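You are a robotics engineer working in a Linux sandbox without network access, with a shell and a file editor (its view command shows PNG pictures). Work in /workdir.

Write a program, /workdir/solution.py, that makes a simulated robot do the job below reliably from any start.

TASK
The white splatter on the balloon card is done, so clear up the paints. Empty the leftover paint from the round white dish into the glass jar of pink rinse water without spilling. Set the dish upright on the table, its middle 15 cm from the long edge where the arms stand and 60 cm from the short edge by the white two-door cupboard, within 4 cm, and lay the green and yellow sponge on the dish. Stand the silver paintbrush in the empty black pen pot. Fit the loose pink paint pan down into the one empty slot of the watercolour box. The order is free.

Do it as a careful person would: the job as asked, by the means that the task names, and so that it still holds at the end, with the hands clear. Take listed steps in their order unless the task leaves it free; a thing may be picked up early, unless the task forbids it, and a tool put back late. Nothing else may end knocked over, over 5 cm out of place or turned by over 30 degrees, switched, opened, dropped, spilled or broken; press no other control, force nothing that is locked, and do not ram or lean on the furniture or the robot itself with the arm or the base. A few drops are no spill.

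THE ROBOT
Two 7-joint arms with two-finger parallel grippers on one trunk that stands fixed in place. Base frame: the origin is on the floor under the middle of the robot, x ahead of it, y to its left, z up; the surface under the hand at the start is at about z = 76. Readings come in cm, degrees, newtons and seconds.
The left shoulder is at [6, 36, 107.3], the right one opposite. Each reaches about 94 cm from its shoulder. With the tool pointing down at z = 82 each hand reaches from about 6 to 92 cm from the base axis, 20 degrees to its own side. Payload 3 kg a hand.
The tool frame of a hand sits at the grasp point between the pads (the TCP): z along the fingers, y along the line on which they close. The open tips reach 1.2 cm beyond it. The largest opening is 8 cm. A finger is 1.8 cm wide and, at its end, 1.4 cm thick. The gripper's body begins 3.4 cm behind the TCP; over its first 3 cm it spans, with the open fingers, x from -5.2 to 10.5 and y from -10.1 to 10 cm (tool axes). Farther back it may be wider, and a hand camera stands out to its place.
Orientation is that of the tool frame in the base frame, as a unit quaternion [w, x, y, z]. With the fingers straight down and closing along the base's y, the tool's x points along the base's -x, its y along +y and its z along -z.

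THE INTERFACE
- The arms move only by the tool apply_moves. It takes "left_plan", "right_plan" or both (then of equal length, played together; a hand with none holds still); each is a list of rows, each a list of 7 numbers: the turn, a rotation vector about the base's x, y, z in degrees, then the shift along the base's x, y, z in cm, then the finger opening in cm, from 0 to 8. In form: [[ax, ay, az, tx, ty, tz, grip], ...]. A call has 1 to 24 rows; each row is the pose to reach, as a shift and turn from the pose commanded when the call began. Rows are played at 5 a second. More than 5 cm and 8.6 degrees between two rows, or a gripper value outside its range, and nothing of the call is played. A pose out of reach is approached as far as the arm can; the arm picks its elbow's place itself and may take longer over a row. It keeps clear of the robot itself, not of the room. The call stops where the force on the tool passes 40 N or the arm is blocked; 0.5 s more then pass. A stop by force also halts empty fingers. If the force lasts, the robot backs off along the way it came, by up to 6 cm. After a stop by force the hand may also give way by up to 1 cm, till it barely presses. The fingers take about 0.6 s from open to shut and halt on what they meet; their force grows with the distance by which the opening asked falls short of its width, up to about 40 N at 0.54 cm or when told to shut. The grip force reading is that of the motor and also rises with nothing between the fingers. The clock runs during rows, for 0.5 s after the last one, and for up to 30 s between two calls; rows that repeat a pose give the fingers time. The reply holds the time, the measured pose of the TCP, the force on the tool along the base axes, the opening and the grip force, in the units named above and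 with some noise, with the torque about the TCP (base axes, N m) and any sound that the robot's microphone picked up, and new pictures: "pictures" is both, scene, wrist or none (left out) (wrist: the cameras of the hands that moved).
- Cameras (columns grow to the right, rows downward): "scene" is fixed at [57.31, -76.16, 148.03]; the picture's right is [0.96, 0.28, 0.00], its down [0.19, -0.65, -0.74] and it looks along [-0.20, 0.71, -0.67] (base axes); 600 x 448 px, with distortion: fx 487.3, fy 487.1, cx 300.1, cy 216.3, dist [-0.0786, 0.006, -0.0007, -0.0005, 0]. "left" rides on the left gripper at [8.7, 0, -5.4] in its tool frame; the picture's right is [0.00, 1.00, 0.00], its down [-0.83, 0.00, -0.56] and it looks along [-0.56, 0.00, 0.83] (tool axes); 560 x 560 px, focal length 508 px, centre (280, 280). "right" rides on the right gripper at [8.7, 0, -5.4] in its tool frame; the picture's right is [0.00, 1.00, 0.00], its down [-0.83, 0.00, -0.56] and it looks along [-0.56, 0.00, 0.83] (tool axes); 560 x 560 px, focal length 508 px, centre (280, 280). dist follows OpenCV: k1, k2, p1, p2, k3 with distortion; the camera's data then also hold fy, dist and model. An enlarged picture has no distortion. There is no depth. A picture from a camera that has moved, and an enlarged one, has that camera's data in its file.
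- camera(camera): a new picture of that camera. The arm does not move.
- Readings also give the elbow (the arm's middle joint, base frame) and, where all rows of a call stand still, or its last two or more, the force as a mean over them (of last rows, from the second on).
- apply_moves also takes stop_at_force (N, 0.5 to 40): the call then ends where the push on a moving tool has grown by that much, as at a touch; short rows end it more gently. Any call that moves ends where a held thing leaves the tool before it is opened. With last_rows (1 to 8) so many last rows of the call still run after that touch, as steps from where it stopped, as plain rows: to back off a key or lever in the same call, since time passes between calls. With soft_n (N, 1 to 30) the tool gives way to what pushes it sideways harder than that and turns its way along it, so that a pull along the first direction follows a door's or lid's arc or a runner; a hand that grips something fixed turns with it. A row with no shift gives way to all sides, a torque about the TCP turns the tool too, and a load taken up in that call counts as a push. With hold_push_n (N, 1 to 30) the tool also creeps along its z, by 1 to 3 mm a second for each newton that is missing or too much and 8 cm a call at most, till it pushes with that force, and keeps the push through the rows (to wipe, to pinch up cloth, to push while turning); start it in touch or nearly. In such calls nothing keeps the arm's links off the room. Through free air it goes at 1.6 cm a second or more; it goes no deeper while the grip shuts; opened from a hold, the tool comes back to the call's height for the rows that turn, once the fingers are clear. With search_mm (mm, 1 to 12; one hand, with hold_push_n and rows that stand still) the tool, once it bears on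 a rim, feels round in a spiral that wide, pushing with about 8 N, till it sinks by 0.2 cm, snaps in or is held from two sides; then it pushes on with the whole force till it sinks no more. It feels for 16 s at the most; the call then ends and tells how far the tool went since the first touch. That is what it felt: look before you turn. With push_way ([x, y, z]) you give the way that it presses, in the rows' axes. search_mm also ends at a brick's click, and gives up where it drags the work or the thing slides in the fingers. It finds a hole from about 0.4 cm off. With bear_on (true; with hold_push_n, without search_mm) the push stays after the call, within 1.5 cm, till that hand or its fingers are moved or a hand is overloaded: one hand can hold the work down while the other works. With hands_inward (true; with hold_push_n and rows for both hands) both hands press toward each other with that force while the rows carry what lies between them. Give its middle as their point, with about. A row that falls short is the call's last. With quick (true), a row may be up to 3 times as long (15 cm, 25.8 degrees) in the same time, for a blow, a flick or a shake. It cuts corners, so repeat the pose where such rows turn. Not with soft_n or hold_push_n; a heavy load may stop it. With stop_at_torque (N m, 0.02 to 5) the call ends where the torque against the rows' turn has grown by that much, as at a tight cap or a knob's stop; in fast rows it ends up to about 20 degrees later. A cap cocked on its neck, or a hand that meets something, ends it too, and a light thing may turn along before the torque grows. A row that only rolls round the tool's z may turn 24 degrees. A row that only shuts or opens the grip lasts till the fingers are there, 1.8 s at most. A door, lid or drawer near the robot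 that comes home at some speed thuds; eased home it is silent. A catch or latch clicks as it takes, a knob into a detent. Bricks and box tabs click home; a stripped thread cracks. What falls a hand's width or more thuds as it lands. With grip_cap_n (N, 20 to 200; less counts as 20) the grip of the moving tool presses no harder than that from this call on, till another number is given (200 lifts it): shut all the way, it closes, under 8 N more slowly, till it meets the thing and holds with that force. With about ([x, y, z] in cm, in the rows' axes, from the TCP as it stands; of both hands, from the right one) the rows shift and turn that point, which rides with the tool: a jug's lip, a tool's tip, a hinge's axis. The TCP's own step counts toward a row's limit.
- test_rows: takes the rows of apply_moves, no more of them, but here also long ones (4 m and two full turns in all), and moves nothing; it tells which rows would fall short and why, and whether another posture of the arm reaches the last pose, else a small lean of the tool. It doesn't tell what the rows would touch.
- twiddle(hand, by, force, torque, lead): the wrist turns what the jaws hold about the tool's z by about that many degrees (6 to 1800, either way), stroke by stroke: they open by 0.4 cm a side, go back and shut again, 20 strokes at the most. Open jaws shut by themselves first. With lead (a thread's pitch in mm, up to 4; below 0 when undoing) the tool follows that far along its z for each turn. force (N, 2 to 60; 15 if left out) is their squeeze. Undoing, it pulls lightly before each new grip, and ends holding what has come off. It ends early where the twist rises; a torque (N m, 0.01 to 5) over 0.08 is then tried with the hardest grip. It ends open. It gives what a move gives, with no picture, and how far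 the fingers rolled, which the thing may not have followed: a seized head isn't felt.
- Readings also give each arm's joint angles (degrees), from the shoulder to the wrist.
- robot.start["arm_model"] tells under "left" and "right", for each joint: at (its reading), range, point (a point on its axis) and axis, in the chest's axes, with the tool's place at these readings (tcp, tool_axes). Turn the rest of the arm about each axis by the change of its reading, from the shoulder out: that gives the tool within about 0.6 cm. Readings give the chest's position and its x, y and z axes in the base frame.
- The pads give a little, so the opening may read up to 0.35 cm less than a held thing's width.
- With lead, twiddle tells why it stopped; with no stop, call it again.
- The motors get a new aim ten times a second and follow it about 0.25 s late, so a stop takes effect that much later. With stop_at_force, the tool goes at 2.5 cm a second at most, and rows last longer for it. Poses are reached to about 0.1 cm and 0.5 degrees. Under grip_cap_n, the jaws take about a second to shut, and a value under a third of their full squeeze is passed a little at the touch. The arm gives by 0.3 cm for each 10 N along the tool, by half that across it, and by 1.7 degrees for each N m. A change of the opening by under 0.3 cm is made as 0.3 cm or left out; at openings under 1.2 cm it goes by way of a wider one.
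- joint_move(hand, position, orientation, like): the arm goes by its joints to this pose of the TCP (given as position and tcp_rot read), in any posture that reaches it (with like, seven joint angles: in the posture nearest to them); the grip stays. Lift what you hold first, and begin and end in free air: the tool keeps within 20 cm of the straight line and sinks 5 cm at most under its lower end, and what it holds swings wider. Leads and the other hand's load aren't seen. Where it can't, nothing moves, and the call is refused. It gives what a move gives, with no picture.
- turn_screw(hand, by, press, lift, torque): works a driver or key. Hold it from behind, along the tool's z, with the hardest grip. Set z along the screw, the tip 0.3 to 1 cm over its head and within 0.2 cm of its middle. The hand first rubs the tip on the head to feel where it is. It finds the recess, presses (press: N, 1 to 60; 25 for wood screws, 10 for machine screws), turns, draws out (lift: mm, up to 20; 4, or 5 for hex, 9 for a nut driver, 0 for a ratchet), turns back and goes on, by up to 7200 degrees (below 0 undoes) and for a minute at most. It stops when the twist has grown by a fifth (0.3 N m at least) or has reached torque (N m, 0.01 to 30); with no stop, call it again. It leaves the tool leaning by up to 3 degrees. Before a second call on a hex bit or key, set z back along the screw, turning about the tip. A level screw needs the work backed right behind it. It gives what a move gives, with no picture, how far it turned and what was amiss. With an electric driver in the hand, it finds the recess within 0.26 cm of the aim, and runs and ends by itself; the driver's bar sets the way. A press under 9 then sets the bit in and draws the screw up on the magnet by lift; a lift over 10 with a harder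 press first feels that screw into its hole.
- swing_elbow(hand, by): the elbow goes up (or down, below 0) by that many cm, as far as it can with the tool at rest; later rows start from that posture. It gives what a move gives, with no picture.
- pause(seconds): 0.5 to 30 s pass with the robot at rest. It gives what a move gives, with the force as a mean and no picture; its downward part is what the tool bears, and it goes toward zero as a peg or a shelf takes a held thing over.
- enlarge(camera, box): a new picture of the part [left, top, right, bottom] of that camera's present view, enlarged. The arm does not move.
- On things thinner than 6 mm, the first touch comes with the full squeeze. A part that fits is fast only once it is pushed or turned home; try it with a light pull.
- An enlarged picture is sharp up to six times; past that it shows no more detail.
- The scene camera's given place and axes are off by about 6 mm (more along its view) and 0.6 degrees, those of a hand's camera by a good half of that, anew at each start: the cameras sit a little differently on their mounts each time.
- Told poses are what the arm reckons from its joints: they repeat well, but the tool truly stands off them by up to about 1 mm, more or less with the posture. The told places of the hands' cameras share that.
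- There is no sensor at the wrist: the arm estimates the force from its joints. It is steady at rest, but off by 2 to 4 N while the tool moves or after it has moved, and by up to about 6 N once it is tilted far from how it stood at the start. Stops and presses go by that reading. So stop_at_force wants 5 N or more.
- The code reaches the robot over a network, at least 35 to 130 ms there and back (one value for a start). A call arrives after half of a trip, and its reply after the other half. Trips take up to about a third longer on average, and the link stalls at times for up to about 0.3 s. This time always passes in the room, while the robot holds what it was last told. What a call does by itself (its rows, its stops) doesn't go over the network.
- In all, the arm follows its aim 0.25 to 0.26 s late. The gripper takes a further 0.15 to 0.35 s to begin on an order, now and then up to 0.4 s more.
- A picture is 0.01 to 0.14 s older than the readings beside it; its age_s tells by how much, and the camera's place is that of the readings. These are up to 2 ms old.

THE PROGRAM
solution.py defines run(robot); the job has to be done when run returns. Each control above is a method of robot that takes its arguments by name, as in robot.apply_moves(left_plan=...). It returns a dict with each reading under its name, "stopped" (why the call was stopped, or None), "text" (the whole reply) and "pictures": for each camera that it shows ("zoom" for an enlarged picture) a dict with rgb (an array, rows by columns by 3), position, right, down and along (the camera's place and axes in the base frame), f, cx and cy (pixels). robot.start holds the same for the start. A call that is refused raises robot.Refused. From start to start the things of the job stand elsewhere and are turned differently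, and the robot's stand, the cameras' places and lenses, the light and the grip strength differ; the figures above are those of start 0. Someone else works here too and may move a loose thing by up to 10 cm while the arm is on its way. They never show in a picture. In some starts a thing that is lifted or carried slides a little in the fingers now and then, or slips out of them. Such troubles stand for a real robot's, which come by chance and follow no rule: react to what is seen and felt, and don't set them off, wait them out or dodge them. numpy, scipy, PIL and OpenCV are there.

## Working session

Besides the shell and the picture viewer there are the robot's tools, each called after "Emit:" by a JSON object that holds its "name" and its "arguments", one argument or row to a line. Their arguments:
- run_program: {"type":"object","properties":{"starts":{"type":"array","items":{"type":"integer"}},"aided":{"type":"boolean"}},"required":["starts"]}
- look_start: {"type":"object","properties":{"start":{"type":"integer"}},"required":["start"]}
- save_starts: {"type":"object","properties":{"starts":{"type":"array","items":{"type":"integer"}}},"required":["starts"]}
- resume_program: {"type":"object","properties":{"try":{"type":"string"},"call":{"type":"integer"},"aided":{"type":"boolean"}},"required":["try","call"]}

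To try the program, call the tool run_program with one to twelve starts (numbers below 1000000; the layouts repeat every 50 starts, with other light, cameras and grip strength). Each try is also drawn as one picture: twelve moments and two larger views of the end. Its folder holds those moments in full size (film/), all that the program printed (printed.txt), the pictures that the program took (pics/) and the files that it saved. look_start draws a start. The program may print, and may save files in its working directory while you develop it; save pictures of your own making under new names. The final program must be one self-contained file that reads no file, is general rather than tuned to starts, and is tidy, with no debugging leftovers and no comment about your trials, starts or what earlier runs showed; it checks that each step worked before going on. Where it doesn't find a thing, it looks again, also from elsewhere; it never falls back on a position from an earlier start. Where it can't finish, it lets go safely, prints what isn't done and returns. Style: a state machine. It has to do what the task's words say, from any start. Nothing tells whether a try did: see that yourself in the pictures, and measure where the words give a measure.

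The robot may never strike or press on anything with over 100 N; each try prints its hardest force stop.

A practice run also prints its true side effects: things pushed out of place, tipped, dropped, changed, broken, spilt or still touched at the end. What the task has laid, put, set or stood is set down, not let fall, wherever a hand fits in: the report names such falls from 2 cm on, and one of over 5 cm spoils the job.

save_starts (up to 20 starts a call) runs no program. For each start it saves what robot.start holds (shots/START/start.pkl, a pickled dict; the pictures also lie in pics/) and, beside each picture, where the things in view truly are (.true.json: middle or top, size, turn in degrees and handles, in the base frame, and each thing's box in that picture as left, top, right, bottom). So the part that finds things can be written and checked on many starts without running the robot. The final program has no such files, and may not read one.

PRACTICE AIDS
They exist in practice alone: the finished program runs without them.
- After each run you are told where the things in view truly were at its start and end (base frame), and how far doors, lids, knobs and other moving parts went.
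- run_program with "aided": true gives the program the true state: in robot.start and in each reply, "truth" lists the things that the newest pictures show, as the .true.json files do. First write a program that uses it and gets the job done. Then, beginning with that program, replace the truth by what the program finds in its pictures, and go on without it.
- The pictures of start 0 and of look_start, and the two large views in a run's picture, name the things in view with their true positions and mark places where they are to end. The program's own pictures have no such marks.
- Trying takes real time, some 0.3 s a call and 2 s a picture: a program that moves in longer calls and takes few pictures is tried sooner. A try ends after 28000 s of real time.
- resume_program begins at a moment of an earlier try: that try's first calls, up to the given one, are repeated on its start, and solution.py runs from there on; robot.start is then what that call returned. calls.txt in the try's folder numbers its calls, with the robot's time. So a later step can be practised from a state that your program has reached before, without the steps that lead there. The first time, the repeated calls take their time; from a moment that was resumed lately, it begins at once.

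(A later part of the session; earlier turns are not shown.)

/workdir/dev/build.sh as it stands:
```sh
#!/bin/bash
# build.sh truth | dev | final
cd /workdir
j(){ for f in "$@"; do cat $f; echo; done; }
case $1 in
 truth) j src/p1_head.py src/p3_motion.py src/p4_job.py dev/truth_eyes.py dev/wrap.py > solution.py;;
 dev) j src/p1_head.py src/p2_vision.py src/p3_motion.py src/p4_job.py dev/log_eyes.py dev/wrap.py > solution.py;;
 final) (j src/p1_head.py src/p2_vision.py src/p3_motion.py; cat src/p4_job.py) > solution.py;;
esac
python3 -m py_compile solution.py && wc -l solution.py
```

Emit:
{"name": "run_program", "arguments": {
  "starts": [165,120,174,175,176,177,178,179,200,201,202,203],
  "aided": true
}}

```text
start 165: the program ran to its end; ended at 373 s after 219 calls; force stops 0; side effects: none; picture: runs/034_start165/film.png
truly, at the start (base frame, cm): rose paint pan middle [54.1, -35.4, 76.6], turned 16.0 degrees; slot of the rose pan in the watercolour box top [78.6, -10.0, 76.8], turned -60.0 degrees; mixing dish middle [39.2, -18.3, 77.4], turned -34.0 degrees; rinsing jar middle [44.6, 23.5, 81.0], turned -111.0 degrees; craft table top [67.0, -25.0, 76.0], turned -90.0 degrees; round paintbrush middle [67.6, -25.1, 77.7], turned 90.0 degrees; pen pot top [69.6, 20.1, 76.4], turned 143.0 degrees; sponge middle [40.4, -32.6, 77.6]; pen pot middle [69.6, 20.1, 80.9], turned 143.0 degrees; crimson paint pan middle [67.7, 9.1, 77.3], turned -60.0 degrees; olive paint pan middle [64.0, 7.0, 77.3], turned -60.0 degrees; orange paint pan middle [70.4, 4.3, 77.3], turned -60.0 degrees; pine paint pan middle [66.7, 2.2, 77.4], turned -60.0 degrees; cobalt paint pan middle [60.4, 4.9, 77.3], turned -60.0 degrees; violet paint pan middle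 [63.1, 0.1, 77.4], turned -60.0 degrees; lemon paint pan middle [73.1, -0.5, 77.4], turned -60.0 degrees
truly, at the end (base frame, cm): rose paint pan middle [78.4, -9.9, 77.4], turned 120.0 degrees; slot of the rose pan in the watercolour box top [78.5, -10.0, 76.8], turned -60.0 degrees; mixing dish middle [37.8, -0.3, 77.4], turned -55.0 degrees; rinsing jar middle [44.6, 23.5, 81.0], turned -111.0 degrees; craft table top [67.0, -25.0, 76.0], turned -90.0 degrees; round paintbrush middle [69.0, 22.5, 85.3], turned 99.0 degrees; pen pot top [69.6, 19.9, 76.4], turned 143.0 degrees; sponge middle [37.6, -0.2, 80.4]
truly, parts that move: water mister trigger turns from 0 (shut) to 20 (open) degrees: -0 at the start, -0 to -0 on the way, -0 at the end
[cam 1.14 [ 0.1 -0.   0.4]] [cam 1.12 [ 0.3  0.  -0.1]] @32:take_pan @46:fit_pan [rel [-0.15  0.02 -0.06]] @62:press_pan [press 0.00] [press 0.00] @75:take_dish @92:pour @116:set_dish @130:take_sponge    stop @139 apply_moves stopped in row 2 (left hand): the held thing left the tool; the commanded pose is now the 
@143:lay_sponge @160:take_brush @180:stand_brush @196:inspect @213:park calls 219 wall 604 cpu 47

start 120: the program ran to its end; ended at 401 s after 236 calls; force stops 0; side effects: none; picture: runs/034_start120/film.png
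truly, at the start (base frame, cm): rose paint pan middle [35.3, -26.1, 76.6], turned -112.0 degrees; slot of the rose pan in the watercolour box top [78.6, -5.0, 76.8], turned -60.0 degrees; mixing dish middle [26.5, -0.5, 77.4], turned 100.0 degrees; rinsing jar middle [40.9, 15.6, 81.0], turned -95.0 degrees; craft table top [67.0, -20.0, 76.0], turned -90.0 degrees; round paintbrush middle [67.6, -20.2, 77.7], turned 90.0 degrees; pen pot top [30.8, 28.6, 76.4], turned 75.0 degrees; sponge middle [27.3, -19.9, 77.6]; olive paint pan middle [64.0, 12.0, 77.3], turned -60.0 degrees; cobalt paint pan middle [60.4, 9.9, 77.3], turned -60.0 degrees; balloon card middle [64.6, -18.8, 76.0], turned -90.0 degrees; crimson paint pan middle [67.7, 14.0, 77.3], turned -60.0 degrees; ochre paint pan middle [56.7, 7.8, 77.3], turned -60.0 degrees; white paint pan middle [67.6, -11.3, 77.4], turned -60.0 degrees; pine paint pan middle [66.7, 7.2, 77.4], turned -60.0 degrees; violet paint pan middle [63.1, 5.1, 77.4], turned -60.0 degrees
truly, at the end (base frame, cm): rose paint pan middle [78.5, -5.0, 77.4], turned 120.0 degrees; slot of the rose pan in the watercolour box top [78.6, -5.0, 76.8], turned -60.0 degrees; mixing dish middle [37.3, 5.2, 77.4], turned 96.0 degrees; rinsing jar middle [40.9, 15.6, 81.0], turned -95.0 degrees; craft table top [67.0, -20.0, 76.0], turned -90.0 degrees; round paintbrush middle [28.2, 28.8, 85.3], turned -180.0 degrees; pen pot top [30.8, 28.6, 76.4], turned 75.0 degrees; sponge middle [37.3, 5.4, 80.4]
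truly, parts that move: stamp press lid turns from 0 (shut) to 178 (open) degrees: -0.2 at the start, -0.2 to -0.2 on the way, -0.2 at the end; water mister trigger turns from 0 (shut) to 20 (open) degrees: -0 at the start, -0 to -0 on the way, -0 at the end
[cam 1.10 [ 0.2 -0.1 -0.1]] [cam 1.05 [0.2 0.1 0.1]] [no brush #7] @33:take_pan @46:fit_pan [rel [ 0.   -0.02 -0.02]] [no held pan #14] [held pan off [ 0.45 -0.09  0.55] #16] @63:press_pan [press -0.08] [press -0.08] [pan_is_in_slot False #18] @84:take_dish @97:pour @119:set_dish @133:take_sponge @144:lay_sponge @160:take_brush [no brush #45] [no brush #46] [no brush #47] [no brush #48] [no brush #49] @201:stand_brush @217:inspect @229:park calls 236 wall 661 cpu 51

start 174: the program ran to its end; ended at 342 s after 205 calls; force stops 0; side effects: none; picture: runs/034_start174/film.png
truly, at the start (base frame, cm): rose paint pan middle [20.8, -11.9, 76.6], turned -3.0 degrees; slot of the rose pan in the watercolour box top [73.6, -5.0, 76.8], turned -60.0 degrees; mixing dish middle [39.8, -16.3, 77.4], turned 4.0 degrees; rinsing jar middle [34.3, 21.9, 81.0], turned 117.0 degrees; craft table top [62.0, -20.0, 76.0], turned -90.0 degrees; round paintbrush middle [62.6, -20.1, 77.7], turned 90.0 degrees; pen pot top [67.4, 24.3, 76.4], turned -151.0 degrees; sponge middle [34.6, -28.0, 77.6]; balloon card middle [59.6, -18.8, 76.0], turned -90.0 degrees; white paint pan middle [62.6, -11.3, 77.4], turned -60.0 degrees; pen pot middle [67.4, 24.3, 80.9], turned -151.0 degrees; cobalt paint pan middle [55.4, 9.9, 77.3], turned -60.0 degrees
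truly, at the end (base frame, cm): rose paint pan middle [73.4, -5.0, 77.4], turned -61.0 degrees; slot of the rose pan in the watercolour box top [73.5, -5.1, 76.8], turned -61.0 degrees; mixing dish middle [33.2, 4.6, 77.4], turned -20.0 degrees; rinsing jar middle [34.3, 21.9, 81.0], turned 117.0 degrees; craft table top [62.0, -20.0, 76.0], turned -90.0 degrees; round paintbrush middle [67.6, 26.9, 85.3], turned 81.0 degrees; pen pot top [67.4, 24.3, 76.4], turned -151.0 degrees; sponge middle [33.1, 4.5, 80.4]
truly, parts that move: water mister trigger turns from 0 (shut) to 20 (open) degrees: -0 at the start, -0 to -0 on the way, -0 at the end
[cam 1.11 [-0.1  0.2 -0.2]] [cam 1.13 [-0.1  0.2  0. ]] @32:take_pan @50:fit_pan [rel [-0.03 -0.01 -0.03]] @66:press_pan [press 0.03] [press 0.01] @79:take_dish @91:pour @115:set_dish @129:take_sponge    stop @137 apply_moves stopped in row 2 (left hand): the held thing left the tool; the commanded pose is now the 
@141:lay_sponge @158:take_brush @170:stand_brush @186:inspect @199:park calls 205 wall 592 cpu 46

start 175: the program ran to its end; ended at 349 s after 203 calls; force stops 0; side effects: none; picture: runs/034_start175/film.png
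truly, at the start (base frame, cm): rose paint pan middle [44.9, -33.2, 76.6], turned 116.0 degrees; slot of the rose pan in the watercolour box top [73.6, -5.0, 76.8], turned -60.0 degrees; mixing dish middle [40.1, 4.2, 77.4], turned 103.0 degrees; rinsing jar middle [34.0, 23.9, 81.0], turned -160.0 degrees; craft table top [62.0, -20.0, 76.0], turned -90.0 degrees; round paintbrush middle [62.6, -20.2, 77.7], turned 90.0 degrees; pen pot top [51.0, 26.7, 76.4], turned 129.0 degrees; sponge middle [41.4, -12.0, 77.6]; pen pot middle [51.0, 26.7, 80.9], turned 129.0 degrees; large wash brush middle [76.3, 51.6, 86.3], turned -74.0 degrees; clean water jar middle [80.0, 30.0, 80.2], turned -90.0 degrees; water mister trigger middle [86.5, 55.8, 94.0], turned to -0.0 degrees (shut 0.0, open 20.0)
truly, at the end (base frame, cm): rose paint pan middle [73.5, -5.0, 77.4], turned -60.0 degrees; slot of the rose pan in the watercolour box top [73.5, -5.0, 76.8], turned -60.0 degrees; mixing dish middle [32.3, 4.9, 77.4], turned 120.0 degrees; rinsing jar middle [34.0, 23.9, 81.0], turned -160.0 degrees; craft table top [62.0, -20.0, 76.0], turned -90.0 degrees; round paintbrush middle [50.6, 29.1, 85.3], turned 101.0 degrees; pen pot top [51.0, 26.5, 76.4], turned 129.0 degrees; sponge middle [32.3, 5.0, 80.4]
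truly, parts that move: water mister trigger turns from 0 (shut) to 20 (open) degrees: -0 at the start, -0 to -0 on the way, -0 at the end; stamp press lid turns from 0 (shut) to 178 (open) degrees: -0.2 at the start, -0.2 to -0.2 on the way, -0.2 at the end
[cam 1.08 [-0.   0.5 -0.3]] [cam 1.11 [ 0.2 -0.   0.1]] @32:take_pan @45:fit_pan [rel [ 0.1  -0.08 -0.09]] @61:press_pan [press 0.00] [press -0.01] @74:take_dish @91:pour [stay jar 0.69 n2857 #30] @114:set_dish @129:take_sponge @140:lay_sponge @156:take_brush @168:stand_brush @184:inspect @197:park calls 203 wall 605 cpu 46

start 176: the program ran to its end; ended at 383 s after 226 calls; force stops 0; side effects: none; picture: runs/034_start176/film.png
truly, at the start (base frame, cm): rose paint pan middle [36.5, -34.1, 76.6], turned -20.0 degrees; slot of the rose pan in the watercolour box top [73.6, 0.0, 76.8], turned -60.0 degrees; mixing dish middle [36.2, -2.8, 77.4], turned -90.0 degrees; rinsing jar middle [38.2, 38.9, 81.0], turned 156.0 degrees; craft table top [62.0, -15.0, 76.0], turned -90.0 degrees; round paintbrush middle [62.6, -15.2, 77.7], turned 90.0 degrees; pen pot top [54.5, 31.1, 76.4], turned -127.0 degrees; sponge middle [31.6, -13.5, 77.6]; balloon card middle [59.6, -13.8, 76.0], turned -90.0 degrees; pen pot middle [54.5, 31.1, 80.9], turned -127.0 degrees; white paint pan middle [62.6, -6.3, 77.4], turned -60.0 degrees
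truly, at the end (base frame, cm): rose paint pan middle [73.5, -0.1, 77.4], turned 119.0 degrees; slot of the rose pan in the watercolour box top [73.5, -0.2, 76.8], turned -61.0 degrees; mixing dish middle [33.2, 10.1, 77.4], turned -94.0 degrees; rinsing jar middle [38.2, 38.9, 81.0], turned 156.0 degrees; craft table top [62.0, -15.0, 76.0], turned -90.0 degrees; round paintbrush middle [54.1, 33.5, 85.3], turned 98.0 degrees; pen pot top [54.5, 30.9, 76.4], turned -127.0 degrees; sponge middle [33.1, 10.2, 80.4]; happy birthday stamp middle [52.5, -62.0, 77.4], turned -86.0 degrees
truly, parts that move: water mister trigger turns from 0 (shut) to 20 (open) degrees: -0 at the start, -0 to -0 on the way, -0 at the end
[cam 1.10 [ 0.4  0.  -0.3]] [cam 1.16 [ 0.1  0.7 -0.5]] @33:take_pan [find pan off [-0.42 -0.74  0.05] #9] pan: the pan is not where it was seen
@62:fit_pan [rel [-0.09  0.04 -0.01]] @78:press_pan [press 0.00] [press 0.01] @91:take_dish @103:pour @127:set_dish @142:take_sponge @153:lay_sponge @169:take_brush @181:stand_brush @197:inspect @219:park calls 226 wall 607 cpu 49

start 177: the program ran to its end; ended at 344 s after 206 calls; force stops 0; side effects: none; picture: runs/034_start177/film.png
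truly, at the start (base frame, cm): rose paint pan middle [48.8, -25.6, 76.6], turned -78.0 degrees; slot of the rose pan in the watercolour box top [78.6, 0.0, 76.8], turned -60.0 degrees; mixing dish middle [29.8, 1.5, 77.4], turned -62.0 degrees; rinsing jar middle [33.1, 24.5, 81.0], turned 145.0 degrees; craft table top [67.0, -15.0, 76.0], turned -90.0 degrees; round paintbrush middle [67.6, -15.2, 77.7], turned 90.0 degrees; sponge middle [28.7, -21.9, 77.6]; pen pot middle [52.8, 31.9, 80.9], turned 125.0 degrees; ochre paint pan middle [56.7, 12.8, 77.3], turned -60.0 degrees; cobalt paint pan middle [60.4, 14.9, 77.3], turned -60.0 degrees; olive paint pan middle [64.0, 17.0, 77.3], turned -60.0 degrees; rust paint pan middle [59.4, 8.0, 77.4], turned -60.0 degrees; violet paint pan middle [63.1, 10.1, 77.4], turned -60.0 degrees; crimson paint pan middle [67.7, 19.0, 77.3], turned -60.0 degrees; pine paint pan middle [66.7, 12.2, 77.4], turned -60.0 degrees; sepia paint pan middle [62.1, 3.3, 77.4], turned -60.0 degrees
truly, at the end (base frame, cm): rose paint pan middle [78.4, 0.0, 77.4], turned -61.0 degrees; slot of the rose pan in the watercolour box top [78.4, -0.1, 76.8], turned -61.0 degrees; mixing dish middle [37.6, 9.9, 77.4], turned -69.0 degrees; rinsing jar middle [33.1, 24.5, 81.0], turned 145.0 degrees; craft table top [67.0, -15.0, 76.0], turned -90.0 degrees; round paintbrush middle [52.6, 34.5, 85.3], turned 97.0 degrees; pen pot top [52.8, 31.9, 76.4], turned 125.0 degrees; sponge middle [37.3, 10.0, 80.4]
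[cam 1.10 [-0.1  0.2 -0.5]] [cam 1.13 [-0.3  0.2 -0.6]] @32:take_pan @51:fit_pan [rel [-0.14 -0.02 -0.14]] @67:press_pan [press 0.01] [press 0.02] @80:take_dish @92:pour @115:set_dish @129:take_sponge @140:lay_sponge @157:take_brush @169:stand_brush @185:inspect @201:park calls 206 wall 629 cpu 44

start 178: the program ran to its end; ended at 376 s after 216 calls; force stops 0; side effects: none; picture: runs/034_start178/film.png
truly, at the start (base frame, cm): rose paint pan middle [45.6, -15.2, 76.6], turned 169.0 degrees; slot of the rose pan in the watercolour box top [83.5, -15.0, 76.8], turned -60.0 degrees; mixing dish middle [34.1, -5.3, 77.4], turned 161.0 degrees; rinsing jar middle [39.4, 25.3, 81.0], turned 22.0 degrees; craft table top [72.0, -30.0, 76.0], turned -90.0 degrees; round paintbrush middle [72.6, -30.2, 77.7], turned 90.0 degrees; sponge middle [35.1, -18.6, 77.6]; pen pot middle [60.0, 16.0, 80.9], turned -41.0 degrees
truly, at the end (base frame, cm): rose paint pan middle [83.5, -14.9, 77.4], turned -60.0 degrees; slot of the rose pan in the watercolour box top [83.5, -15.0, 76.8], turned -60.0 degrees; mixing dish middle [43.0, -5.0, 77.4], turned 138.0 degrees; rinsing jar middle [39.4, 25.3, 81.0], turned 22.0 degrees; craft table top [72.0, -30.0, 76.0], turned -90.0 degrees; round paintbrush middle [59.3, 18.4, 85.3], turned 101.0 degrees; pen pot top [60.0, 15.9, 76.4], turned -41.0 degrees; sponge middle [43.1, -4.9, 80.4]
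truly, parts that move: water mister trigger turns from 0 (shut) to 20 (open) degrees: -0 at the start, -0 to -0 on the way, -0 at the end
[cam 1.20 [0.4 0.2 0.3]] [cam 1.16 [0.3 0.1 0.1]] @31:take_pan @44:fit_pan [rel [ 0.04  0.01 -0.01]] @60:press_pan [press -0.03] [press -0.04] @73:take_dish @89:pour @112:set_dish @127:take_sponge @138:lay_sponge @154:take_brush @172:stand_brush @188:inspect @211:park calls 216 wall 572 cpu 46

start 179: the program ran to its end; ended at 361 s after 213 calls; force stops 0; side effects: none; picture: runs/034_start179/film.png
truly, at the start (base frame, cm): rose paint pan middle [43.4, -32.3, 76.6], turned -174.0 degrees; slot of the rose pan in the watercolour box top [83.6, -5.0, 76.8], turned -60.0 degrees; mixing dish middle [35.3, -1.7, 77.4], turned -168.0 degrees; rinsing jar middle [32.5, 26.4, 81.0], turned -123.0 degrees; craft table top [72.0, -20.0, 76.0], turned -90.0 degrees; round paintbrush middle [72.6, -20.2, 77.7], turned 90.0 degrees; pen pot top [45.6, 29.9, 76.4], turned -135.0 degrees; sponge middle [47.3, -20.2, 77.6]; balloon card middle [69.6, -18.8, 76.0], turned -90.0 degrees; white paint pan middle [72.6, -11.3, 77.4], turned -60.0 degrees; pen pot middle [45.6, 29.9, 80.9], turned -135.0 degrees; black paint pan middle [69.8, -6.5, 77.4], turned -60.0 degrees; purple paint pan middle [76.2, -9.2, 77.4], turned -60.0 degrees
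truly, at the end (base frame, cm): rose paint pan middle [83.5, -5.0, 77.4], turned -60.0 degrees; slot of the rose pan in the watercolour box top [83.4, -5.0, 76.8], turned -61.0 degrees; mixing dish middle [43.2, 4.9, 77.4], turned -172.0 degrees; rinsing jar middle [32.5, 26.4, 81.0], turned -123.0 degrees; craft table top [72.0, -20.0, 76.0], turned -90.0 degrees; round paintbrush middle [45.0, 32.4, 85.3], turned 102.0 degrees; pen pot top [45.7, 29.8, 76.4], turned -134.0 degrees; sponge middle [43.1, 5.0, 80.4]
truly, parts that move: stamp press lid turns from 0 (shut) to 178 (open) degrees: -0.2 at the start, -0.2 to -0.2 on the way, -0.2 at the end
[cam 1.14 [ 0.1  0.1 -0. ]] [cam 1.14 [ 0.1  0.1 -0.1]] @33:take_pan @45:fit_pan [rel [ 0.   -0.08 -0.07]] @61:press_pan [press -0.02] [press -0.03] @74:take_dish @92:pour @115:set_dish @129:take_sponge @140:lay_sponge @156:take_brush @174:stand_brush @191:inspect @208:park calls 213 wall 587 cpu 47

start 200: the program ran to its end; ended at 377 s after 217 calls; force stops 0; side effects: none; picture: runs/034_start200/film.png
truly, at the start (base frame, cm): rose paint pan middle [29.1, -35.0, 76.6], turned 38.0 degrees; slot of the rose pan in the watercolour box top [73.5, -10.0, 76.8], turned -60.0 degrees; mixing dish middle [22.2, -9.5, 77.4], turned 9.0 degrees; rinsing jar middle [37.2, 32.7, 81.0], turned 161.0 degrees; craft table top [62.0, -25.0, 76.0], turned -90.0 degrees; round paintbrush middle [62.6, -25.2, 77.7], turned 90.0 degrees; pen pot top [36.5, 11.5, 76.4], turned -89.0 degrees; sponge middle [23.8, -22.3, 77.6]
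truly, at the end (base frame, cm): rose paint pan middle [73.5, -10.0, 77.4], turned -61.0 degrees; slot of the rose pan in the watercolour box top [73.5, -10.0, 76.8], turned -61.0 degrees; mixing dish middle [33.1, 0.3, 77.4], turned -32.0 degrees; rinsing jar middle [37.2, 32.7, 81.0], turned 161.0 degrees; craft table top [62.0, -25.0, 76.0], turned -90.0 degrees; round paintbrush middle [35.2, 13.6, 85.3], turned 122.0 degrees; pen pot top [36.6, 11.4, 76.4], turned -89.0 degrees; sponge middle [33.1, 0.5, 80.4]
truly, parts that move: water mister trigger turns from 0 (shut) to 20 (open) degrees: -0 at the start, -0 to -0 on the way, -0 at the end
[cam 1.10 [-0.2  0.   0.1]] [cam 1.10 [ 0.1 -0.  -0.1]] @30:take_pan @43:fit_pan [rel [ 0.04 -0.08 -0.12]] @60:press_pan [press 0.01] [press 0.01] @73:take_dish @91:pour @115:set_dish @130:take_sponge @141:lay_sponge @157:take_brush [find brush off [-0.04  0.82  0.03] #45] @176:stand_brush @192:inspect @210:park calls 217 wall 558 cpu 45

start 201: the program ran to its end; ended at 373 s after 210 calls; force stops 0; side effects: none; picture: runs/034_start201/film.png
truly, at the start (base frame, cm): rose paint pan middle [37.8, -30.2, 76.6], turned 26.0 degrees; slot of the rose pan in the watercolour box top [78.6, -5.0, 76.8], turned -60.0 degrees; mixing dish middle [41.1, -3.6, 77.4], turned -140.0 degrees; rinsing jar middle [28.0, 37.2, 81.0], turned 38.0 degrees; craft table top [67.0, -20.0, 76.0], turned -90.0 degrees; round paintbrush middle [67.6, -20.2, 77.7], turned 90.0 degrees; sponge middle [28.1, -19.4, 77.6]; balloon card middle [64.6, -18.8, 76.0], turned -90.0 degrees; pen pot middle [43.7, 37.8, 80.9], turned 134.0 degrees; large wash brush middle [81.3, 51.6, 86.3], turned -74.0 degrees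; white paint pan middle [67.6, -11.3, 77.4], turned -60.0 degrees; crimson paint pan middle [67.7, 14.0, 77.3], turned -60.0 degrees; olive paint pan middle [64.0, 12.0, 77.3], turned -60.0 degrees; black paint pan middle [64.8, -6.5, 77.4], turned -60.0 degrees; watercolour box lid middle [62.0, 48.5, 76.7], turned -87.0 degrees; cobalt paint pan middle [60.4, 9.9, 77.3], turned -60.0 degrees
truly, at the end (base frame, cm): rose paint pan middle [78.5, -4.9, 77.4], turned 120.0 degrees; slot of the rose pan in the watercolour box top [78.6, -5.0, 76.8], turned -60.0 degrees; mixing dish middle [37.2, 4.8, 77.4], turned 179.0 degrees; rinsing jar middle [28.0, 37.2, 81.0], turned 38.0 degrees; craft table top [67.0, -20.0, 76.0], turned -90.0 degrees; round paintbrush middle [42.5, 40.1, 85.3], turned 121.0 degrees; pen pot top [43.7, 37.8, 76.4], turned 134.0 degrees; sponge middle [37.3, 5.1, 80.4]
[cam 1.07 [-0.2  0.1 -0. ]] [cam 1.18 [ 0.2 -0.4  0.3]] @32:take_pan @44:fit_pan [rel [-0.05 -0.02 -0.04]] @60:press_pan [press -0.06] [press -0.07] @73:take_dish @89:pour @113:set_dish @130:take_sponge @141:lay_sponge @157:take_brush @169:stand_brush @185:inspect @205:park calls 210 wall 592 cpu 48

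start 202: the program ran to its end; ended at 404 s after 223 calls; force stops 0; side effects: none; picture: runs/034_start202/film.png
truly, at the start (base frame, cm): rose paint pan middle [31.6, -4.8, 76.6], turned 29.0 degrees; slot of the rose pan in the watercolour box top [73.6, -5.0, 76.8], turned -60.0 degrees; mixing dish middle [41.6, -0.8, 77.4], turned -173.0 degrees; rinsing jar middle [36.9, 31.0, 81.0], turned 59.0 degrees; craft table top [62.0, -20.0, 76.0], turned -90.0 degrees; round paintbrush middle [62.6, -20.2, 77.7], turned 90.0 degrees; pen pot top [23.2, 22.2, 76.4], turned -175.0 degrees; sponge middle [30.2, -18.1, 77.6]; crimson paint pan middle [62.7, 14.0, 77.3], turned -60.0 degrees; olive paint pan middle [59.0, 12.0, 77.3], turned -60.0 degrees; cobalt paint pan middle [55.4, 9.9, 77.3], turned -60.0 degrees; orange paint pan middle [65.4, 9.3, 77.3], turned -60.0 degrees; pine paint pan middle [61.7, 7.2, 77.4], turned -60.0 degrees; ochre paint pan middle [51.7, 7.8, 77.3], turned -60.0 degrees; violet paint pan middle [58.1, 5.1, 77.4], turned -60.0 degrees; clean water jar middle [80.0, 30.0, 80.2], turned -90.0 degrees
truly, at the end (base frame, cm): rose paint pan middle [73.5, -5.0, 77.4], turned 119.0 degrees; slot of the rose pan in the watercolour box top [73.5, -5.0, 76.8], turned -61.0 degrees; mixing dish middle [32.7, 5.1, 77.4], turned -174.0 degrees; rinsing jar middle [36.9, 31.0, 81.0], turned 59.0 degrees; craft table top [62.0, -20.0, 76.0], turned -90.0 degrees; round paintbrush middle [20.8, 23.4, 85.3], turned 159.0 degrees; pen pot top [23.2, 22.2, 76.4], turned -175.0 degrees; sponge middle [32.7, 5.1, 80.4]
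truly, parts that move: water mister trigger turns from 0 (shut) to 20 (open) degrees: -0 at the start, -0 to -0 on the way, -0 at the end; stamp press lid turns from 0 (shut) to 178 (open) degrees: -0.2 at the start, -0.2 to -0.2 on the way, -0.2 at the end
[cam 1.11 [-0.1  0.1 -0.5]] [cam 1.12 [0.3 0.1 0.1]] @33:take_pan @47:fit_pan [rel [-0.05  0.   -0.01]] @63:press_pan [press 0.02] [press -0.07] @76:take_dish @94:pour @117:set_dish @131:take_sponge @142:lay_sponge @158:take_brush @178:stand_brush @194:inspect @218:park calls 223 wall 607 cpu 48

start 203: the program ran to its end; ended at 372 s after 211 calls; force stops 0; side effects: none; picture: runs/034_start203/film.png
truly, at the start (base frame, cm): rose paint pan middle [43.5, -18.4, 76.6], turned -131.0 degrees; slot of the rose pan in the watercolour box top [73.6, -5.0, 76.8], turned -60.0 degrees; mixing dish middle [38.5, 0.1, 77.4], turned 134.0 degrees; rinsing jar middle [36.0, 30.1, 81.0], turned -95.0 degrees; craft table top [62.0, -20.0, 76.0], turned -90.0 degrees; round paintbrush middle [62.6, -20.2, 77.7], turned 90.0 degrees; pen pot top [62.3, 24.6, 76.4], turned -99.0 degrees; sponge middle [33.0, -17.2, 77.6]; pen pot middle [62.3, 24.6, 80.9], turned -99.0 degrees; large wash brush middle [76.3, 51.6, 86.3], turned -74.0 degrees; balloon card middle [59.6, -18.8, 76.0], turned -90.0 degrees; white paint pan middle [62.6, -11.3, 77.4], turned -60.0 degrees; black paint pan middle [59.8, -6.5, 77.4], turned -60.0 degrees; clean water jar middle [80.0, 30.0, 80.2], turned -90.0 degrees; fine detail brush middle [73.7, 55.7, 84.8], turned 107.0 degrees; crimson paint pan middle [62.7, 14.0, 77.3], turned -60.0 degrees
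truly, at the end (base frame, cm): rose paint pan middle [73.5, -5.1, 77.4], turned 120.0 degrees; slot of the rose pan in the watercolour box top [73.4, -5.1, 76.8], turned -61.0 degrees; mixing dish middle [33.1, 4.8, 77.4], turned 133.0 degrees; rinsing jar middle [36.0, 30.1, 81.0], turned -95.0 degrees; craft table top [62.0, -20.0, 76.0], turned -90.0 degrees; round paintbrush middle [61.8, 26.9, 85.3], turned 101.0 degrees; pen pot top [62.4, 24.4, 76.4], turned -99.0 degrees; sponge middle [32.9, 4.9, 80.4]; happy birthday stamp middle [52.5, -67.0, 77.4], turned -86.0 degrees
truly, parts that move: water mister trigger turns from 0 (shut) to 20 (open) degrees: -0 at the start, -0 to -0 on the way, -0 at the end
[cam 1.09 [ 0.2  0.1 -0.3]] [cam 1.16 [-0.  -0.4 -0.3]] @32:take_pan @45:fit_pan [rel [-0.02  0.02 -0.02]] @62:press_pan [press 0.01] [press -0.02] @75:take_dish @94:pour @117:set_dish @131:take_sponge @142:lay_sponge @158:take_brush @170:stand_brush @187:inspect @206:park calls 211 wall 591 cpu 45
```

```bash
cd /workdir; rm -rf runs/*/pics; bash dev/build.sh final; awk 'length>120' solution.py; grep -n "open(\|truth\|pickle\|print(" solution.py; python3 -m pyflakes solution.py 2>/dev/null; python3 - <<'E'
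import ast,re
src=open('/workdir/solution.py').read(); t=ast.parse(src)
names=[n.name for n in ast.walk(t) if isinstance(n,(ast.FunctionDef,ast.ClassDef))]+[x.id for n in t.body if isinstance(n,ast.Assign) for tg in n.targets for x in ast.walk(tg) if isinstance(x,ast.Name)]
print('unused',[n for n in set(names) if len(re.findall(r'\b'+n+r'\b',src))<2])
E
```

```text
1691 solution.py
1125:                print(f"{self.chore}: {setback}")
1129:                print("Not done:", words)
1287:            print(f"inspect: the {chore} is not where it was put")
1435:        print(f"{self.chore}: the {target} may have been moved")
1531:                print(f"{self.chore}: the {name} is not where it was seen")
1637:                print(f"putting the {name} back: {setback}")
unused []
```

Emit:
{"name": "run_program", "arguments": {
  "starts": [30,31,32,33,34,35,36,37,38,39]
}}

```text
start 30: the program ran to its end; ended at 355 s after 211 calls; force stops 0; side effects: none; picture: runs/035_start30/film.png
truly, at the start (base frame, cm): rose paint pan middle [57.8, -36.4, 76.6], turned -59.0 degrees; slot of the rose pan in the watercolour box top [73.6, -10.0, 76.8], turned -60.0 degrees; mixing dish middle [27.1, -1.7, 77.4], turned 60.0 degrees; rinsing jar middle [27.7, 14.3, 81.0], turned -39.0 degrees; craft table top [62.0, -25.0, 76.0], turned -90.0 degrees; round paintbrush middle [62.6, -25.1, 77.7], turned 90.0 degrees; pen pot top [62.6, 18.5, 76.4], turned -82.0 degrees; sponge middle [26.3, -24.4, 77.6]; pen pot middle [62.6, 18.5, 80.9], turned -82.0 degrees; cobalt paint pan middle [55.4, 4.9, 77.3], turned -60.0 degrees; olive paint pan middle [59.0, 7.0, 77.3], turned -60.0 degrees; ochre paint pan middle [51.7, 2.8, 77.3], turned -60.0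 degrees; crimson paint pan middle [62.7, 9.1, 77.3], turned -60.0 degrees; violet paint pan middle [58.1, 0.1, 77.4], turned -60.0 degrees; pine paint pan middle [61.7, 2.2, 77.4], turned -60.0 degrees; rust paint pan middle [54.4, -2.0, 77.4], turned -60.0 degrees
truly, at the end (base frame, cm): rose paint pan middle [73.5, -9.9, 77.4], turned -60.0 degrees; slot of the rose pan in the watercolour box top [73.5, -10.0, 76.8], turned -60.0 degrees; mixing dish middle [33.0, -0.4, 77.4], turned 56.0 degrees; rinsing jar middle [27.7, 14.3, 81.0], turned -39.0 degrees; craft table top [62.0, -25.0, 76.0], turned -90.0 degrees; round paintbrush middle [62.2, 21.1, 85.3], turned 101.0 degrees; pen pot top [62.6, 18.5, 76.4], turned -82.0 degrees; sponge middle [33.0, -0.3, 80.4]
truly, parts that move: stamp press lid turns from 0 (shut) to 178 (open) degrees: -0.2 at the start, -0.2 to -0.2 on the way, -0.2 at the end; water mister trigger turns from 0 (shut) to 20 (open) degrees: -0 at the start, -0 to -0 on the way, -0 at the end

start 31: the program ran to its end; ended at 429 s after 246 calls; force stops 0; side effects: none; picture: runs/035_start31/film.png
truly, at the start (base frame, cm): rose paint pan middle [46.0, -41.6, 76.6], turned -171.0 degrees; slot of the rose pan in the watercolour box top [73.5, -10.0, 76.8], turned -60.0 degrees; mixing dish middle [40.2, -6.6, 77.4], turned -171.0 degrees; rinsing jar middle [30.8, 11.9, 81.0], turned 69.0 degrees; craft table top [62.0, -25.0, 76.0], turned -90.0 degrees; round paintbrush middle [62.6, -25.2, 77.7], turned 90.0 degrees; pen pot top [58.2, 19.6, 76.4], turned -41.0 degrees; sponge middle [34.9, -25.1, 77.6]; pen pot middle [58.2, 19.6, 80.9], turned -41.0 degrees; clean water jar middle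 [80.0, 25.0, 80.2], turned -90.0 degrees; crimson paint pan middle [62.7, 9.0, 77.3], turned -60.0 degrees; olive paint pan middle [59.0, 7.0, 77.3], turned -60.0 degrees; orange paint pan middle [65.4, 4.3, 77.3], turned -60.0 degrees; balloon card middle [59.6, -23.8, 76.0], turned -90.0 degrees; pine paint pan middle [61.7, 2.2, 77.4], turned -60.0 degrees; cobalt paint pan middle [55.4, 4.9, 77.3], turned -60.0 degrees
truly, at the end (base frame, cm): rose paint pan middle [73.4, -9.9, 77.4], turned -61.0 degrees; slot of the rose pan in the watercolour box top [73.4, -10.0, 76.8], turned -61.0 degrees; mixing dish middle [33.0, 0.6, 77.4], turned 92.0 degrees; rinsing jar middle [30.8, 11.9, 81.0], turned 69.0 degrees; craft table top [62.0, -25.0, 76.0], turned -90.0 degrees; round paintbrush middle [57.6, 22.0, 85.3], turned 102.0 degrees; pen pot top [58.2, 19.5, 76.4], turned -41.0 degrees; sponge middle [33.2, 0.5, 80.4]
truly, parts that move: water mister trigger turns from 0 (shut) to 20 (open) degrees: -0 at the start, -0 to -0 on the way, -0 at the end
pan: the right arm was stopped: stopped in row 6 (right hand): the held thing left the tool; the commanded pose is now the measured one

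start 32: the program ran to its end; ended at 397 s after 218 calls; force stops 0; side effects: none; picture: runs/035_start32/film.png
truly, at the start (base frame, cm): rose paint pan middle [42.0, -37.0, 76.6], turned 76.0 degrees; slot of the rose pan in the watercolour box top [73.5, -10.0, 76.8], turned -60.0 degrees; mixing dish middle [25.1, -7.7, 77.4], turned -14.0 degrees; rinsing jar middle [33.7, 32.9, 81.0], turned 44.0 degrees; craft table top [62.0, -25.0, 76.0], turned -90.0 degrees; round paintbrush middle [62.6, -25.2, 77.7], turned 90.0 degrees; pen pot top [24.7, 20.1, 76.4], turned 83.0 degrees; sponge middle [36.8, -23.6, 77.6]; crimson paint pan middle [62.7, 9.0, 77.3], turned -60.0 degrees; olive paint pan middle [59.0, 7.0, 77.3], turned -60.0 degrees; cobalt paint pan middle [55.4, 4.9, 77.3], turned -60.0 degrees; orange paint pan middle [65.4, 4.3, 77.3], turned -60.0 degrees; pine paint pan middle [61.7, 2.2, 77.4], turned -60.0 degrees; ochre paint pan middle [51.7, 2.8, 77.3], turned -60.0 degrees; violet paint pan middle [58.1, 0.1, 77.4], turned -60.0 degrees; rust paint pan middle [54.4, -2.0, 77.4], turned -60.0 degrees
truly, at the end (base frame, cm): rose paint pan middle [73.4, -10.0, 77.4], turned -60.0 degrees; slot of the rose pan in the watercolour box top [73.4, -10.0, 76.8], turned -60.0 degrees; mixing dish middle [34.3, -0.6, 77.4], turned 21.0 degrees; rinsing jar middle [33.7, 32.9, 81.0], turned 44.0 degrees; craft table top [62.0, -25.0, 76.0], turned -90.0 degrees; round paintbrush middle [23.7, 22.5, 85.2], turned 113.0 degrees; pen pot top [24.7, 20.0, 76.4], turned 83.0 degrees; sponge middle [34.1, -0.3, 80.4]
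truly, parts that move: water mister trigger turns from 0 (shut) to 20 (open) degrees: -0 at the start, -0 to -0 on the way, -0 at the end

start 33: the program ran to its end; ended at 747 s after 407 calls; force stops 0; side effects: none; picture: runs/035_start33/film.png
truly, at the start (base frame, cm): rose paint pan middle [32.8, -30.5, 76.6], turned 177.0 degrees; slot of the rose pan in the watercolour box top [78.6, -5.0, 76.8], turned -60.0 degrees; mixing dish middle [32.1, -15.2, 77.4], turned 109.0 degrees; rinsing jar middle [31.5, 31.9, 81.0], turned 58.0 degrees; craft table top [67.0, -20.0, 76.0], turned -90.0 degrees; round paintbrush middle [67.6, -20.1, 77.7], turned 90.0 degrees; pen pot top [75.8, 26.2, 76.4], turned -3.0 degrees; sponge middle [45.7, -26.3, 77.6]; ochre paint pan middle [56.7, 7.8, 77.3], turned -60.0 degrees; cobalt paint pan middle [60.4, 9.9, 77.3], turned -60.0 degrees
truly, at the end (base frame, cm): rose paint pan middle [78.7, -4.9, 78.0], turned -60.0 degrees; slot of the rose pan in the watercolour box top [78.7, -4.9, 76.8], turned -60.0 degrees; mixing dish middle [37.0, 4.8, 77.4], turned 80.0 degrees; rinsing jar middle [31.5, 31.9, 81.0], turned 58.0 degrees; craft table top [67.0, -20.0, 76.0], turned -90.0 degrees; round paintbrush middle [75.1, 28.7, 85.3], turned 100.0 degrees; pen pot top [75.8, 26.2, 76.4], turned -3.0 degrees; sponge middle [36.8, 5.1, 80.4]
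truly, parts that move: chalk drawer slides from 0 (shut) to 105 (open) mm: 0 at the start, 0 to 0 on the way, 0 at the end; clips drawer slides from 0 (shut) to 105 (open) mm: 0 at the start, 0 to 0 on the way, 0 at the end; tags drawer slides from 0 (shut) to 105 (open) mm: 0 at the start, 0 to 0 on the way, 0 at the end; stamp press lid turns from 0 (shut) to 178 (open) degrees: -0.2 at the start, -0.2 to -0.2 on the way, -0.2 at the end; water mister trigger turns from 0 (shut) to 20 (open) degrees: -0 at the start, -0 to -0 on the way, -0 at the end
pan: the pan is not down in its slot
pan: the pan is not down in its slot
pan: the pan is not where it was seen
pan: the pan is not where it was seen
pan: the pan is not where it was seen
pan: there is no spot to lay the pan on
pan: the pan is not down in its slot
pan: the pan is not where it was seen
pan: the pan is not where it was seen
pan: the pan is not where it was seen
pan: the pan is not where it was seen
pan: the pan does not stay where it was seen
Not done: fit the pink pan into its slot

start 34: the program ran to its end; ended at 367 s after 201 calls; force stops 0; side effects: none; picture: runs/035_start34/film.png
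truly, at the start (base frame, cm): rose paint pan middle [58.0, -24.8, 76.6], turned 116.0 degrees; slot of the rose pan in the watercolour box top [78.6, 0.0, 76.8], turned -60.0 degrees; mixing dish middle [44.6, -12.6, 77.4], turned -9.0 degrees; rinsing jar middle [45.1, 40.6, 81.0], turned -133.0 degrees; craft table top [67.0, -15.0, 76.0], turned -90.0 degrees; round paintbrush middle [67.6, -15.1, 77.7], turned 90.0 degrees; pen pot top [32.6, 21.7, 76.4], turned 90.0 degrees; sponge middle [33.6, -20.1, 77.6]; balloon card middle [64.6, -13.8, 76.0], turned -90.0 degrees; cobalt paint pan middle [60.4, 14.9, 77.3], turned -60.0 degrees; ochre paint pan middle [56.7, 12.8, 77.3], turned -60.0 degrees; olive paint pan middle [64.0, 17.0, 77.3], turned -60.0 degrees; pen pot middle [32.6, 21.7, 80.9], turned 90.0 degrees; white paint pan middle [67.6, -6.3, 77.4], turned -60.0 degrees; crimson paint pan middle [67.7, 19.1, 77.3], turned -60.0 degrees; black paint pan middle [64.8, -1.5, 77.4], turned -60.0 degrees
truly, at the end (base frame, cm): rose paint pan middle [78.5, 0.1, 77.4], turned -61.0 degrees; slot of the rose pan in the watercolour box top [78.5, 0.0, 76.8], turned -60.0 degrees; mixing dish middle [37.9, 10.0, 77.4], turned -71.0 degrees; rinsing jar middle [45.1, 40.6, 81.0], turned -133.0 degrees; craft table top [67.0, -15.0, 76.0], turned -90.0 degrees; round paintbrush middle [32.2, 24.1, 85.3], turned 102.0 degrees; pen pot top [32.7, 21.5, 76.4], turned 90.0 degrees; sponge middle [37.9, 10.1, 80.4]
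truly, parts that move: water mister trigger turns from 0 (shut) to 20 (open) degrees: -0 at the start, -0 to -0 on the way, -0 at the end; stamp press lid turns from 0 (shut) to 178 (open) degrees: -0.2 at the start, -0.2 to -0.2 on the way, -0.2 at the end

start 35: the program ran to its end; ended at 396 s after 228 calls; force stops 0; side effects: none; picture: runs/035_start35/film.png
truly, at the start (base frame, cm): rose paint pan middle [46.4, -35.6, 76.6], turned -117.0 degrees; slot of the rose pan in the watercolour box top [73.6, -10.0, 76.8], turned -60.0 degrees; mixing dish middle [41.0, -18.7, 77.4], turned -157.0 degrees; rinsing jar middle [25.5, 13.8, 81.0], turned -38.0 degrees; craft table top [62.0, -25.0, 76.0], turned -90.0 degrees; round paintbrush middle [62.6, -25.1, 77.7], turned 90.0 degrees; pen pot top [61.8, 21.9, 76.4], turned 101.0 degrees; sponge middle [25.3, -22.8, 77.6]; pen pot middle [61.8, 21.9, 80.9], turned 101.0 degrees; cobalt paint pan middle [55.4, 4.9, 77.3], turned -60.0 degrees; olive paint pan middle [59.0, 7.0, 77.3], turned -60.0 degrees; ochre paint pan middle [51.7, 2.8, 77.3], turned -60.0 degrees; crimson paint pan middle [62.7, 9.1, 77.3], turned -60.0 degrees; violet paint pan middle [58.1, 0.1, 77.4], turned -60.0 degrees; pine paint pan middle [61.7, 2.2, 77.4], turned -60.0 degrees; rust paint pan middle [54.4, -2.0, 77.4], turned -60.0 degrees
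truly, at the end (base frame, cm): rose paint pan middle [73.4, -10.0, 77.4], turned 119.0 degrees; slot of the rose pan in the watercolour box top [73.4, -10.0, 76.8], turned -61.0 degrees; mixing dish middle [33.4, 0.4, 77.4], turned -156.0 degrees; rinsing jar middle [25.5, 13.8, 81.0], turned -38.0 degrees; craft table top [62.0, -25.0, 76.0], turned -90.0 degrees; round paintbrush middle [61.3, 24.4, 85.2], turned 101.0 degrees; pen pot top [61.8, 21.9, 76.4], turned 101.0 degrees; sponge middle [33.5, 0.5, 80.4]
truly, parts that move: water mister trigger turns from 0 (shut) to 20 (open) degrees: -0 at the start, -0 to -0 on the way, -0 at the end
pan: the pan is not where it was seen

start 36: the program ran to its end; ended at 362 s after 210 calls; force stops 0; side effects: none; picture: runs/035_start36/film.png
truly, at the start (base frame, cm): rose paint pan middle [50.3, -33.2, 76.6], turned -160.0 degrees; slot of the rose pan in the watercolour box top [73.6, -5.0, 76.8], turned -60.0 degrees; mixing dish middle [30.5, -10.2, 77.4], turned -33.0 degrees; rinsing jar middle [26.3, 29.1, 81.0], turned -17.0 degrees; craft table top [62.0, -20.0, 76.0], turned -90.0 degrees; round paintbrush middle [62.6, -20.2, 77.7], turned 90.0 degrees; pen pot top [39.4, 36.4, 76.4], turned -6.0 degrees; sponge middle [24.4, -25.6, 77.6]; crimson paint pan middle [62.7, 14.0, 77.3], turned -60.0 degrees; orange paint pan middle [65.4, 9.3, 77.3], turned -60.0 degrees; olive paint pan middle [59.0, 12.0, 77.3], turned -60.0 degrees; pine paint pan middle [61.7, 7.2, 77.4], turned -60.0 degrees; lemon paint pan middle [68.1, 4.5, 77.4], turned -60.0 degrees; cobalt paint pan middle [55.4, 9.9, 77.3], turned -60.0 degrees; violet paint pan middle [58.1, 5.1, 77.4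], turned -60.0 degrees; teal paint pan middle [64.5, 2.4, 77.4], turned -60.0 degrees
truly, at the end (base frame, cm): rose paint pan middle [73.5, -4.9, 77.4], turned -60.0 degrees; slot of the rose pan in the watercolour box top [73.5, -5.0, 76.8], turned -60.0 degrees; mixing dish middle [33.4, 5.0, 77.4], turned -112.0 degrees; rinsing jar middle [26.3, 29.1, 81.0], turned -17.0 degrees; craft table top [62.0, -20.0, 76.0], turned -90.0 degrees; round paintbrush middle [38.2, 38.3, 85.3], turned 121.0 degrees; pen pot top [39.6, 36.1, 76.4], turned -6.0 degrees; sponge middle [33.5, 4.9, 80.4]
truly, parts that move: water mister trigger turns from 0 (shut) to 20 (open) degrees: -0 at the start, -0 to -0 on the way, -0 at the end

start 37: the program ran to its end; ended at 367 s after 214 calls; force stops 0; side effects: none; picture: runs/035_start37/film.png
truly, at the start (base frame, cm): rose paint pan middle [39.8, 1.5, 76.6], turned -112.0 degrees; slot of the rose pan in the watercolour box top [73.6, 0.0, 76.8], turned -60.0 degrees; mixing dish middle [23.1, -7.2, 77.4], turned -121.0 degrees; rinsing jar middle [30.0, 39.6, 81.0], turned -177.0 degrees; craft table top [62.0, -15.0, 76.0], turned -90.0 degrees; round paintbrush middle [62.6, -15.2, 77.7], turned 90.0 degrees; pen pot top [35.1, 24.3, 76.4], turned -98.0 degrees; sponge middle [37.6, -10.3, 77.6]; olive paint pan middle [59.0, 17.0, 77.3], turned -60.0 degrees; crimson paint pan middle [62.7, 19.0, 77.3], turned -60.0 degrees; cobalt paint pan middle [55.4, 14.9, 77.3], turned -60.0 degrees; ochre paint pan middle [51.7, 12.8, 77.3], turned -60.0 degrees; pen pot middle [35.1, 24.3, 80.9], turned -98.0 degrees; pine paint pan middle [61.7, 12.2, 77.4], turned -60.0 degrees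; orange paint pan middle [65.4, 14.3, 77.3], turned -60.0 degrees; violet paint pan middle [58.1, 10.1, 77.4], turned -60.0 degrees
truly, at the end (base frame, cm): rose paint pan middle [73.5, 0.1, 77.4], turned -60.0 degrees; slot of the rose pan in the watercolour box top [73.6, 0.0, 76.8], turned -60.0 degrees; mixing dish middle [33.1, 9.9, 77.4], turned -80.0 degrees; rinsing jar middle [30.0, 39.6, 81.0], turned -177.0 degrees; craft table top [62.0, -15.0, 76.0], turned -90.0 degrees; round paintbrush middle [34.6, 26.8, 85.3], turned 101.0 degrees; sponge middle [33.0, 10.0, 80.4]
truly, parts that move: chalk drawer slides from 0 (shut) to 105 (open) mm: 0 at the start, 0 to 0 on the way, 0 at the end; stamp press lid turns from 0 (shut) to 178 (open) degrees: -0.2 at the start, -0.2 to -0.2 on the way, -0.2 at the end; water mister trigger turns from 0 (shut) to 20 (open) degrees: -0 at the start, -0 to -0 on the way, -0 at the end

start 38: the program ran to its end; ended at 536 s after 300 calls; force stops 0; side effects: spilled 8 ml or g; something was spilt; picture: runs/035_start38/film.png
truly, at the start (base frame, cm): rose paint pan middle [44.8, -35.1, 76.6], turned 120.0 degrees; slot of the rose pan in the watercolour box top [83.6, -5.0, 76.8], turned -60.0 degrees; mixing dish middle [39.8, -1.3, 77.4], turned -137.0 degrees; rinsing jar middle [50.2, 32.0, 81.0], turned 97.0 degrees; craft table top [72.0, -20.0, 76.0], turned -90.0 degrees; round paintbrush middle [72.6, -20.1, 77.7], turned 90.0 degrees; pen pot top [74.9, 28.1, 76.4], turned 7.0 degrees; sponge middle [46.0, -24.1, 77.6]; pen pot middle [74.9, 28.1, 80.9], turned 7.0 degrees; olive paint pan middle [69.0, 12.0, 77.3], turned -60.0 degrees
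truly, at the end (base frame, cm): rose paint pan middle [83.4, -4.9, 77.4], turned -61.0 degrees; slot of the rose pan in the watercolour box top [83.4, -5.0, 76.8], turned -61.0 degrees; mixing dish middle [43.2, 4.8, 77.4], turned -144.0 degrees; rinsing jar middle [50.2, 32.0, 81.0], turned 97.0 degrees; craft table top [72.0, -20.0, 76.0], turned -90.0 degrees; round paintbrush middle [75.2, 25.8, 85.3], turned -82.0 degrees; pen pot top [74.8, 28.4, 76.4], turned 7.0 degrees; sponge middle [43.1, 4.8, 80.4]
truly, parts that move: water mister trigger turns from 0 (shut) to 20 (open) degrees: -0 at the start, -0 to -0 on the way, -0 at the end
pan: the pan is not where it was seen
pan: the pan is not where it was seen
pan: the right arm was stopped: stopped in row 7 (right hand): the held thing left the tool; the commanded pose is now the measured one
pour: the left arm was stopped: stopped in row 12 (left hand): the held thing left the tool; the commanded pose is now the measured one

start 39: the program ran to its end; ended at 424 s after 207 calls; force stops 0; side effects: none; picture: runs/035_start39/film.png
truly, at the start (base frame, cm): rose paint pan middle [50.7, -31.5, 76.6], turned 70.0 degrees; slot of the rose pan in the watercolour box top [88.6, 0.0, 76.8], turned -60.0 degrees; mixing dish middle [42.0, 4.0, 77.4], turned 5.0 degrees; rinsing jar middle [38.1, 33.4, 81.0], turned -165.0 degrees; craft table top [77.0, -15.0, 76.0], turned -90.0 degrees; round paintbrush middle [77.6, -15.2, 77.7], turned 90.0 degrees; pen pot top [77.4, 30.2, 76.4], turned 6.0 degrees; sponge middle [39.7, -6.7, 77.6]
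truly, at the end (base frame, cm): rose paint pan middle [50.7, -31.5, 76.6], turned 70.0 degrees; slot of the rose pan in the watercolour box top [88.6, 0.0, 76.8], turned -60.0 degrees; mixing dish middle [47.7, 9.9, 77.4], turned 4.0 degrees; rinsing jar middle [38.1, 33.4, 81.0], turned -165.0 degrees; craft table top [77.0, -15.0, 76.0], turned -90.0 degrees; round paintbrush middle [79.0, 28.0, 85.3], turned -59.0 degrees; pen pot top [77.4, 30.2, 76.4], turned 6.0 degrees; sponge middle [47.4, 10.0, 80.4]
truly, parts that move: water mister trigger turns from 0 (shut) to 20 (open) degrees: -0 at the start, -0 to -0 on the way, -0 at the end
pan: there is no spot to lay the pan on
pan: there is no spot to lay the pan on
pan: there is no spot to lay the pan on
pan: no arm can handle the pan where it lies
pan: no arm can handle the pan where it lies
Not done: fit the pink pan into its slot
```

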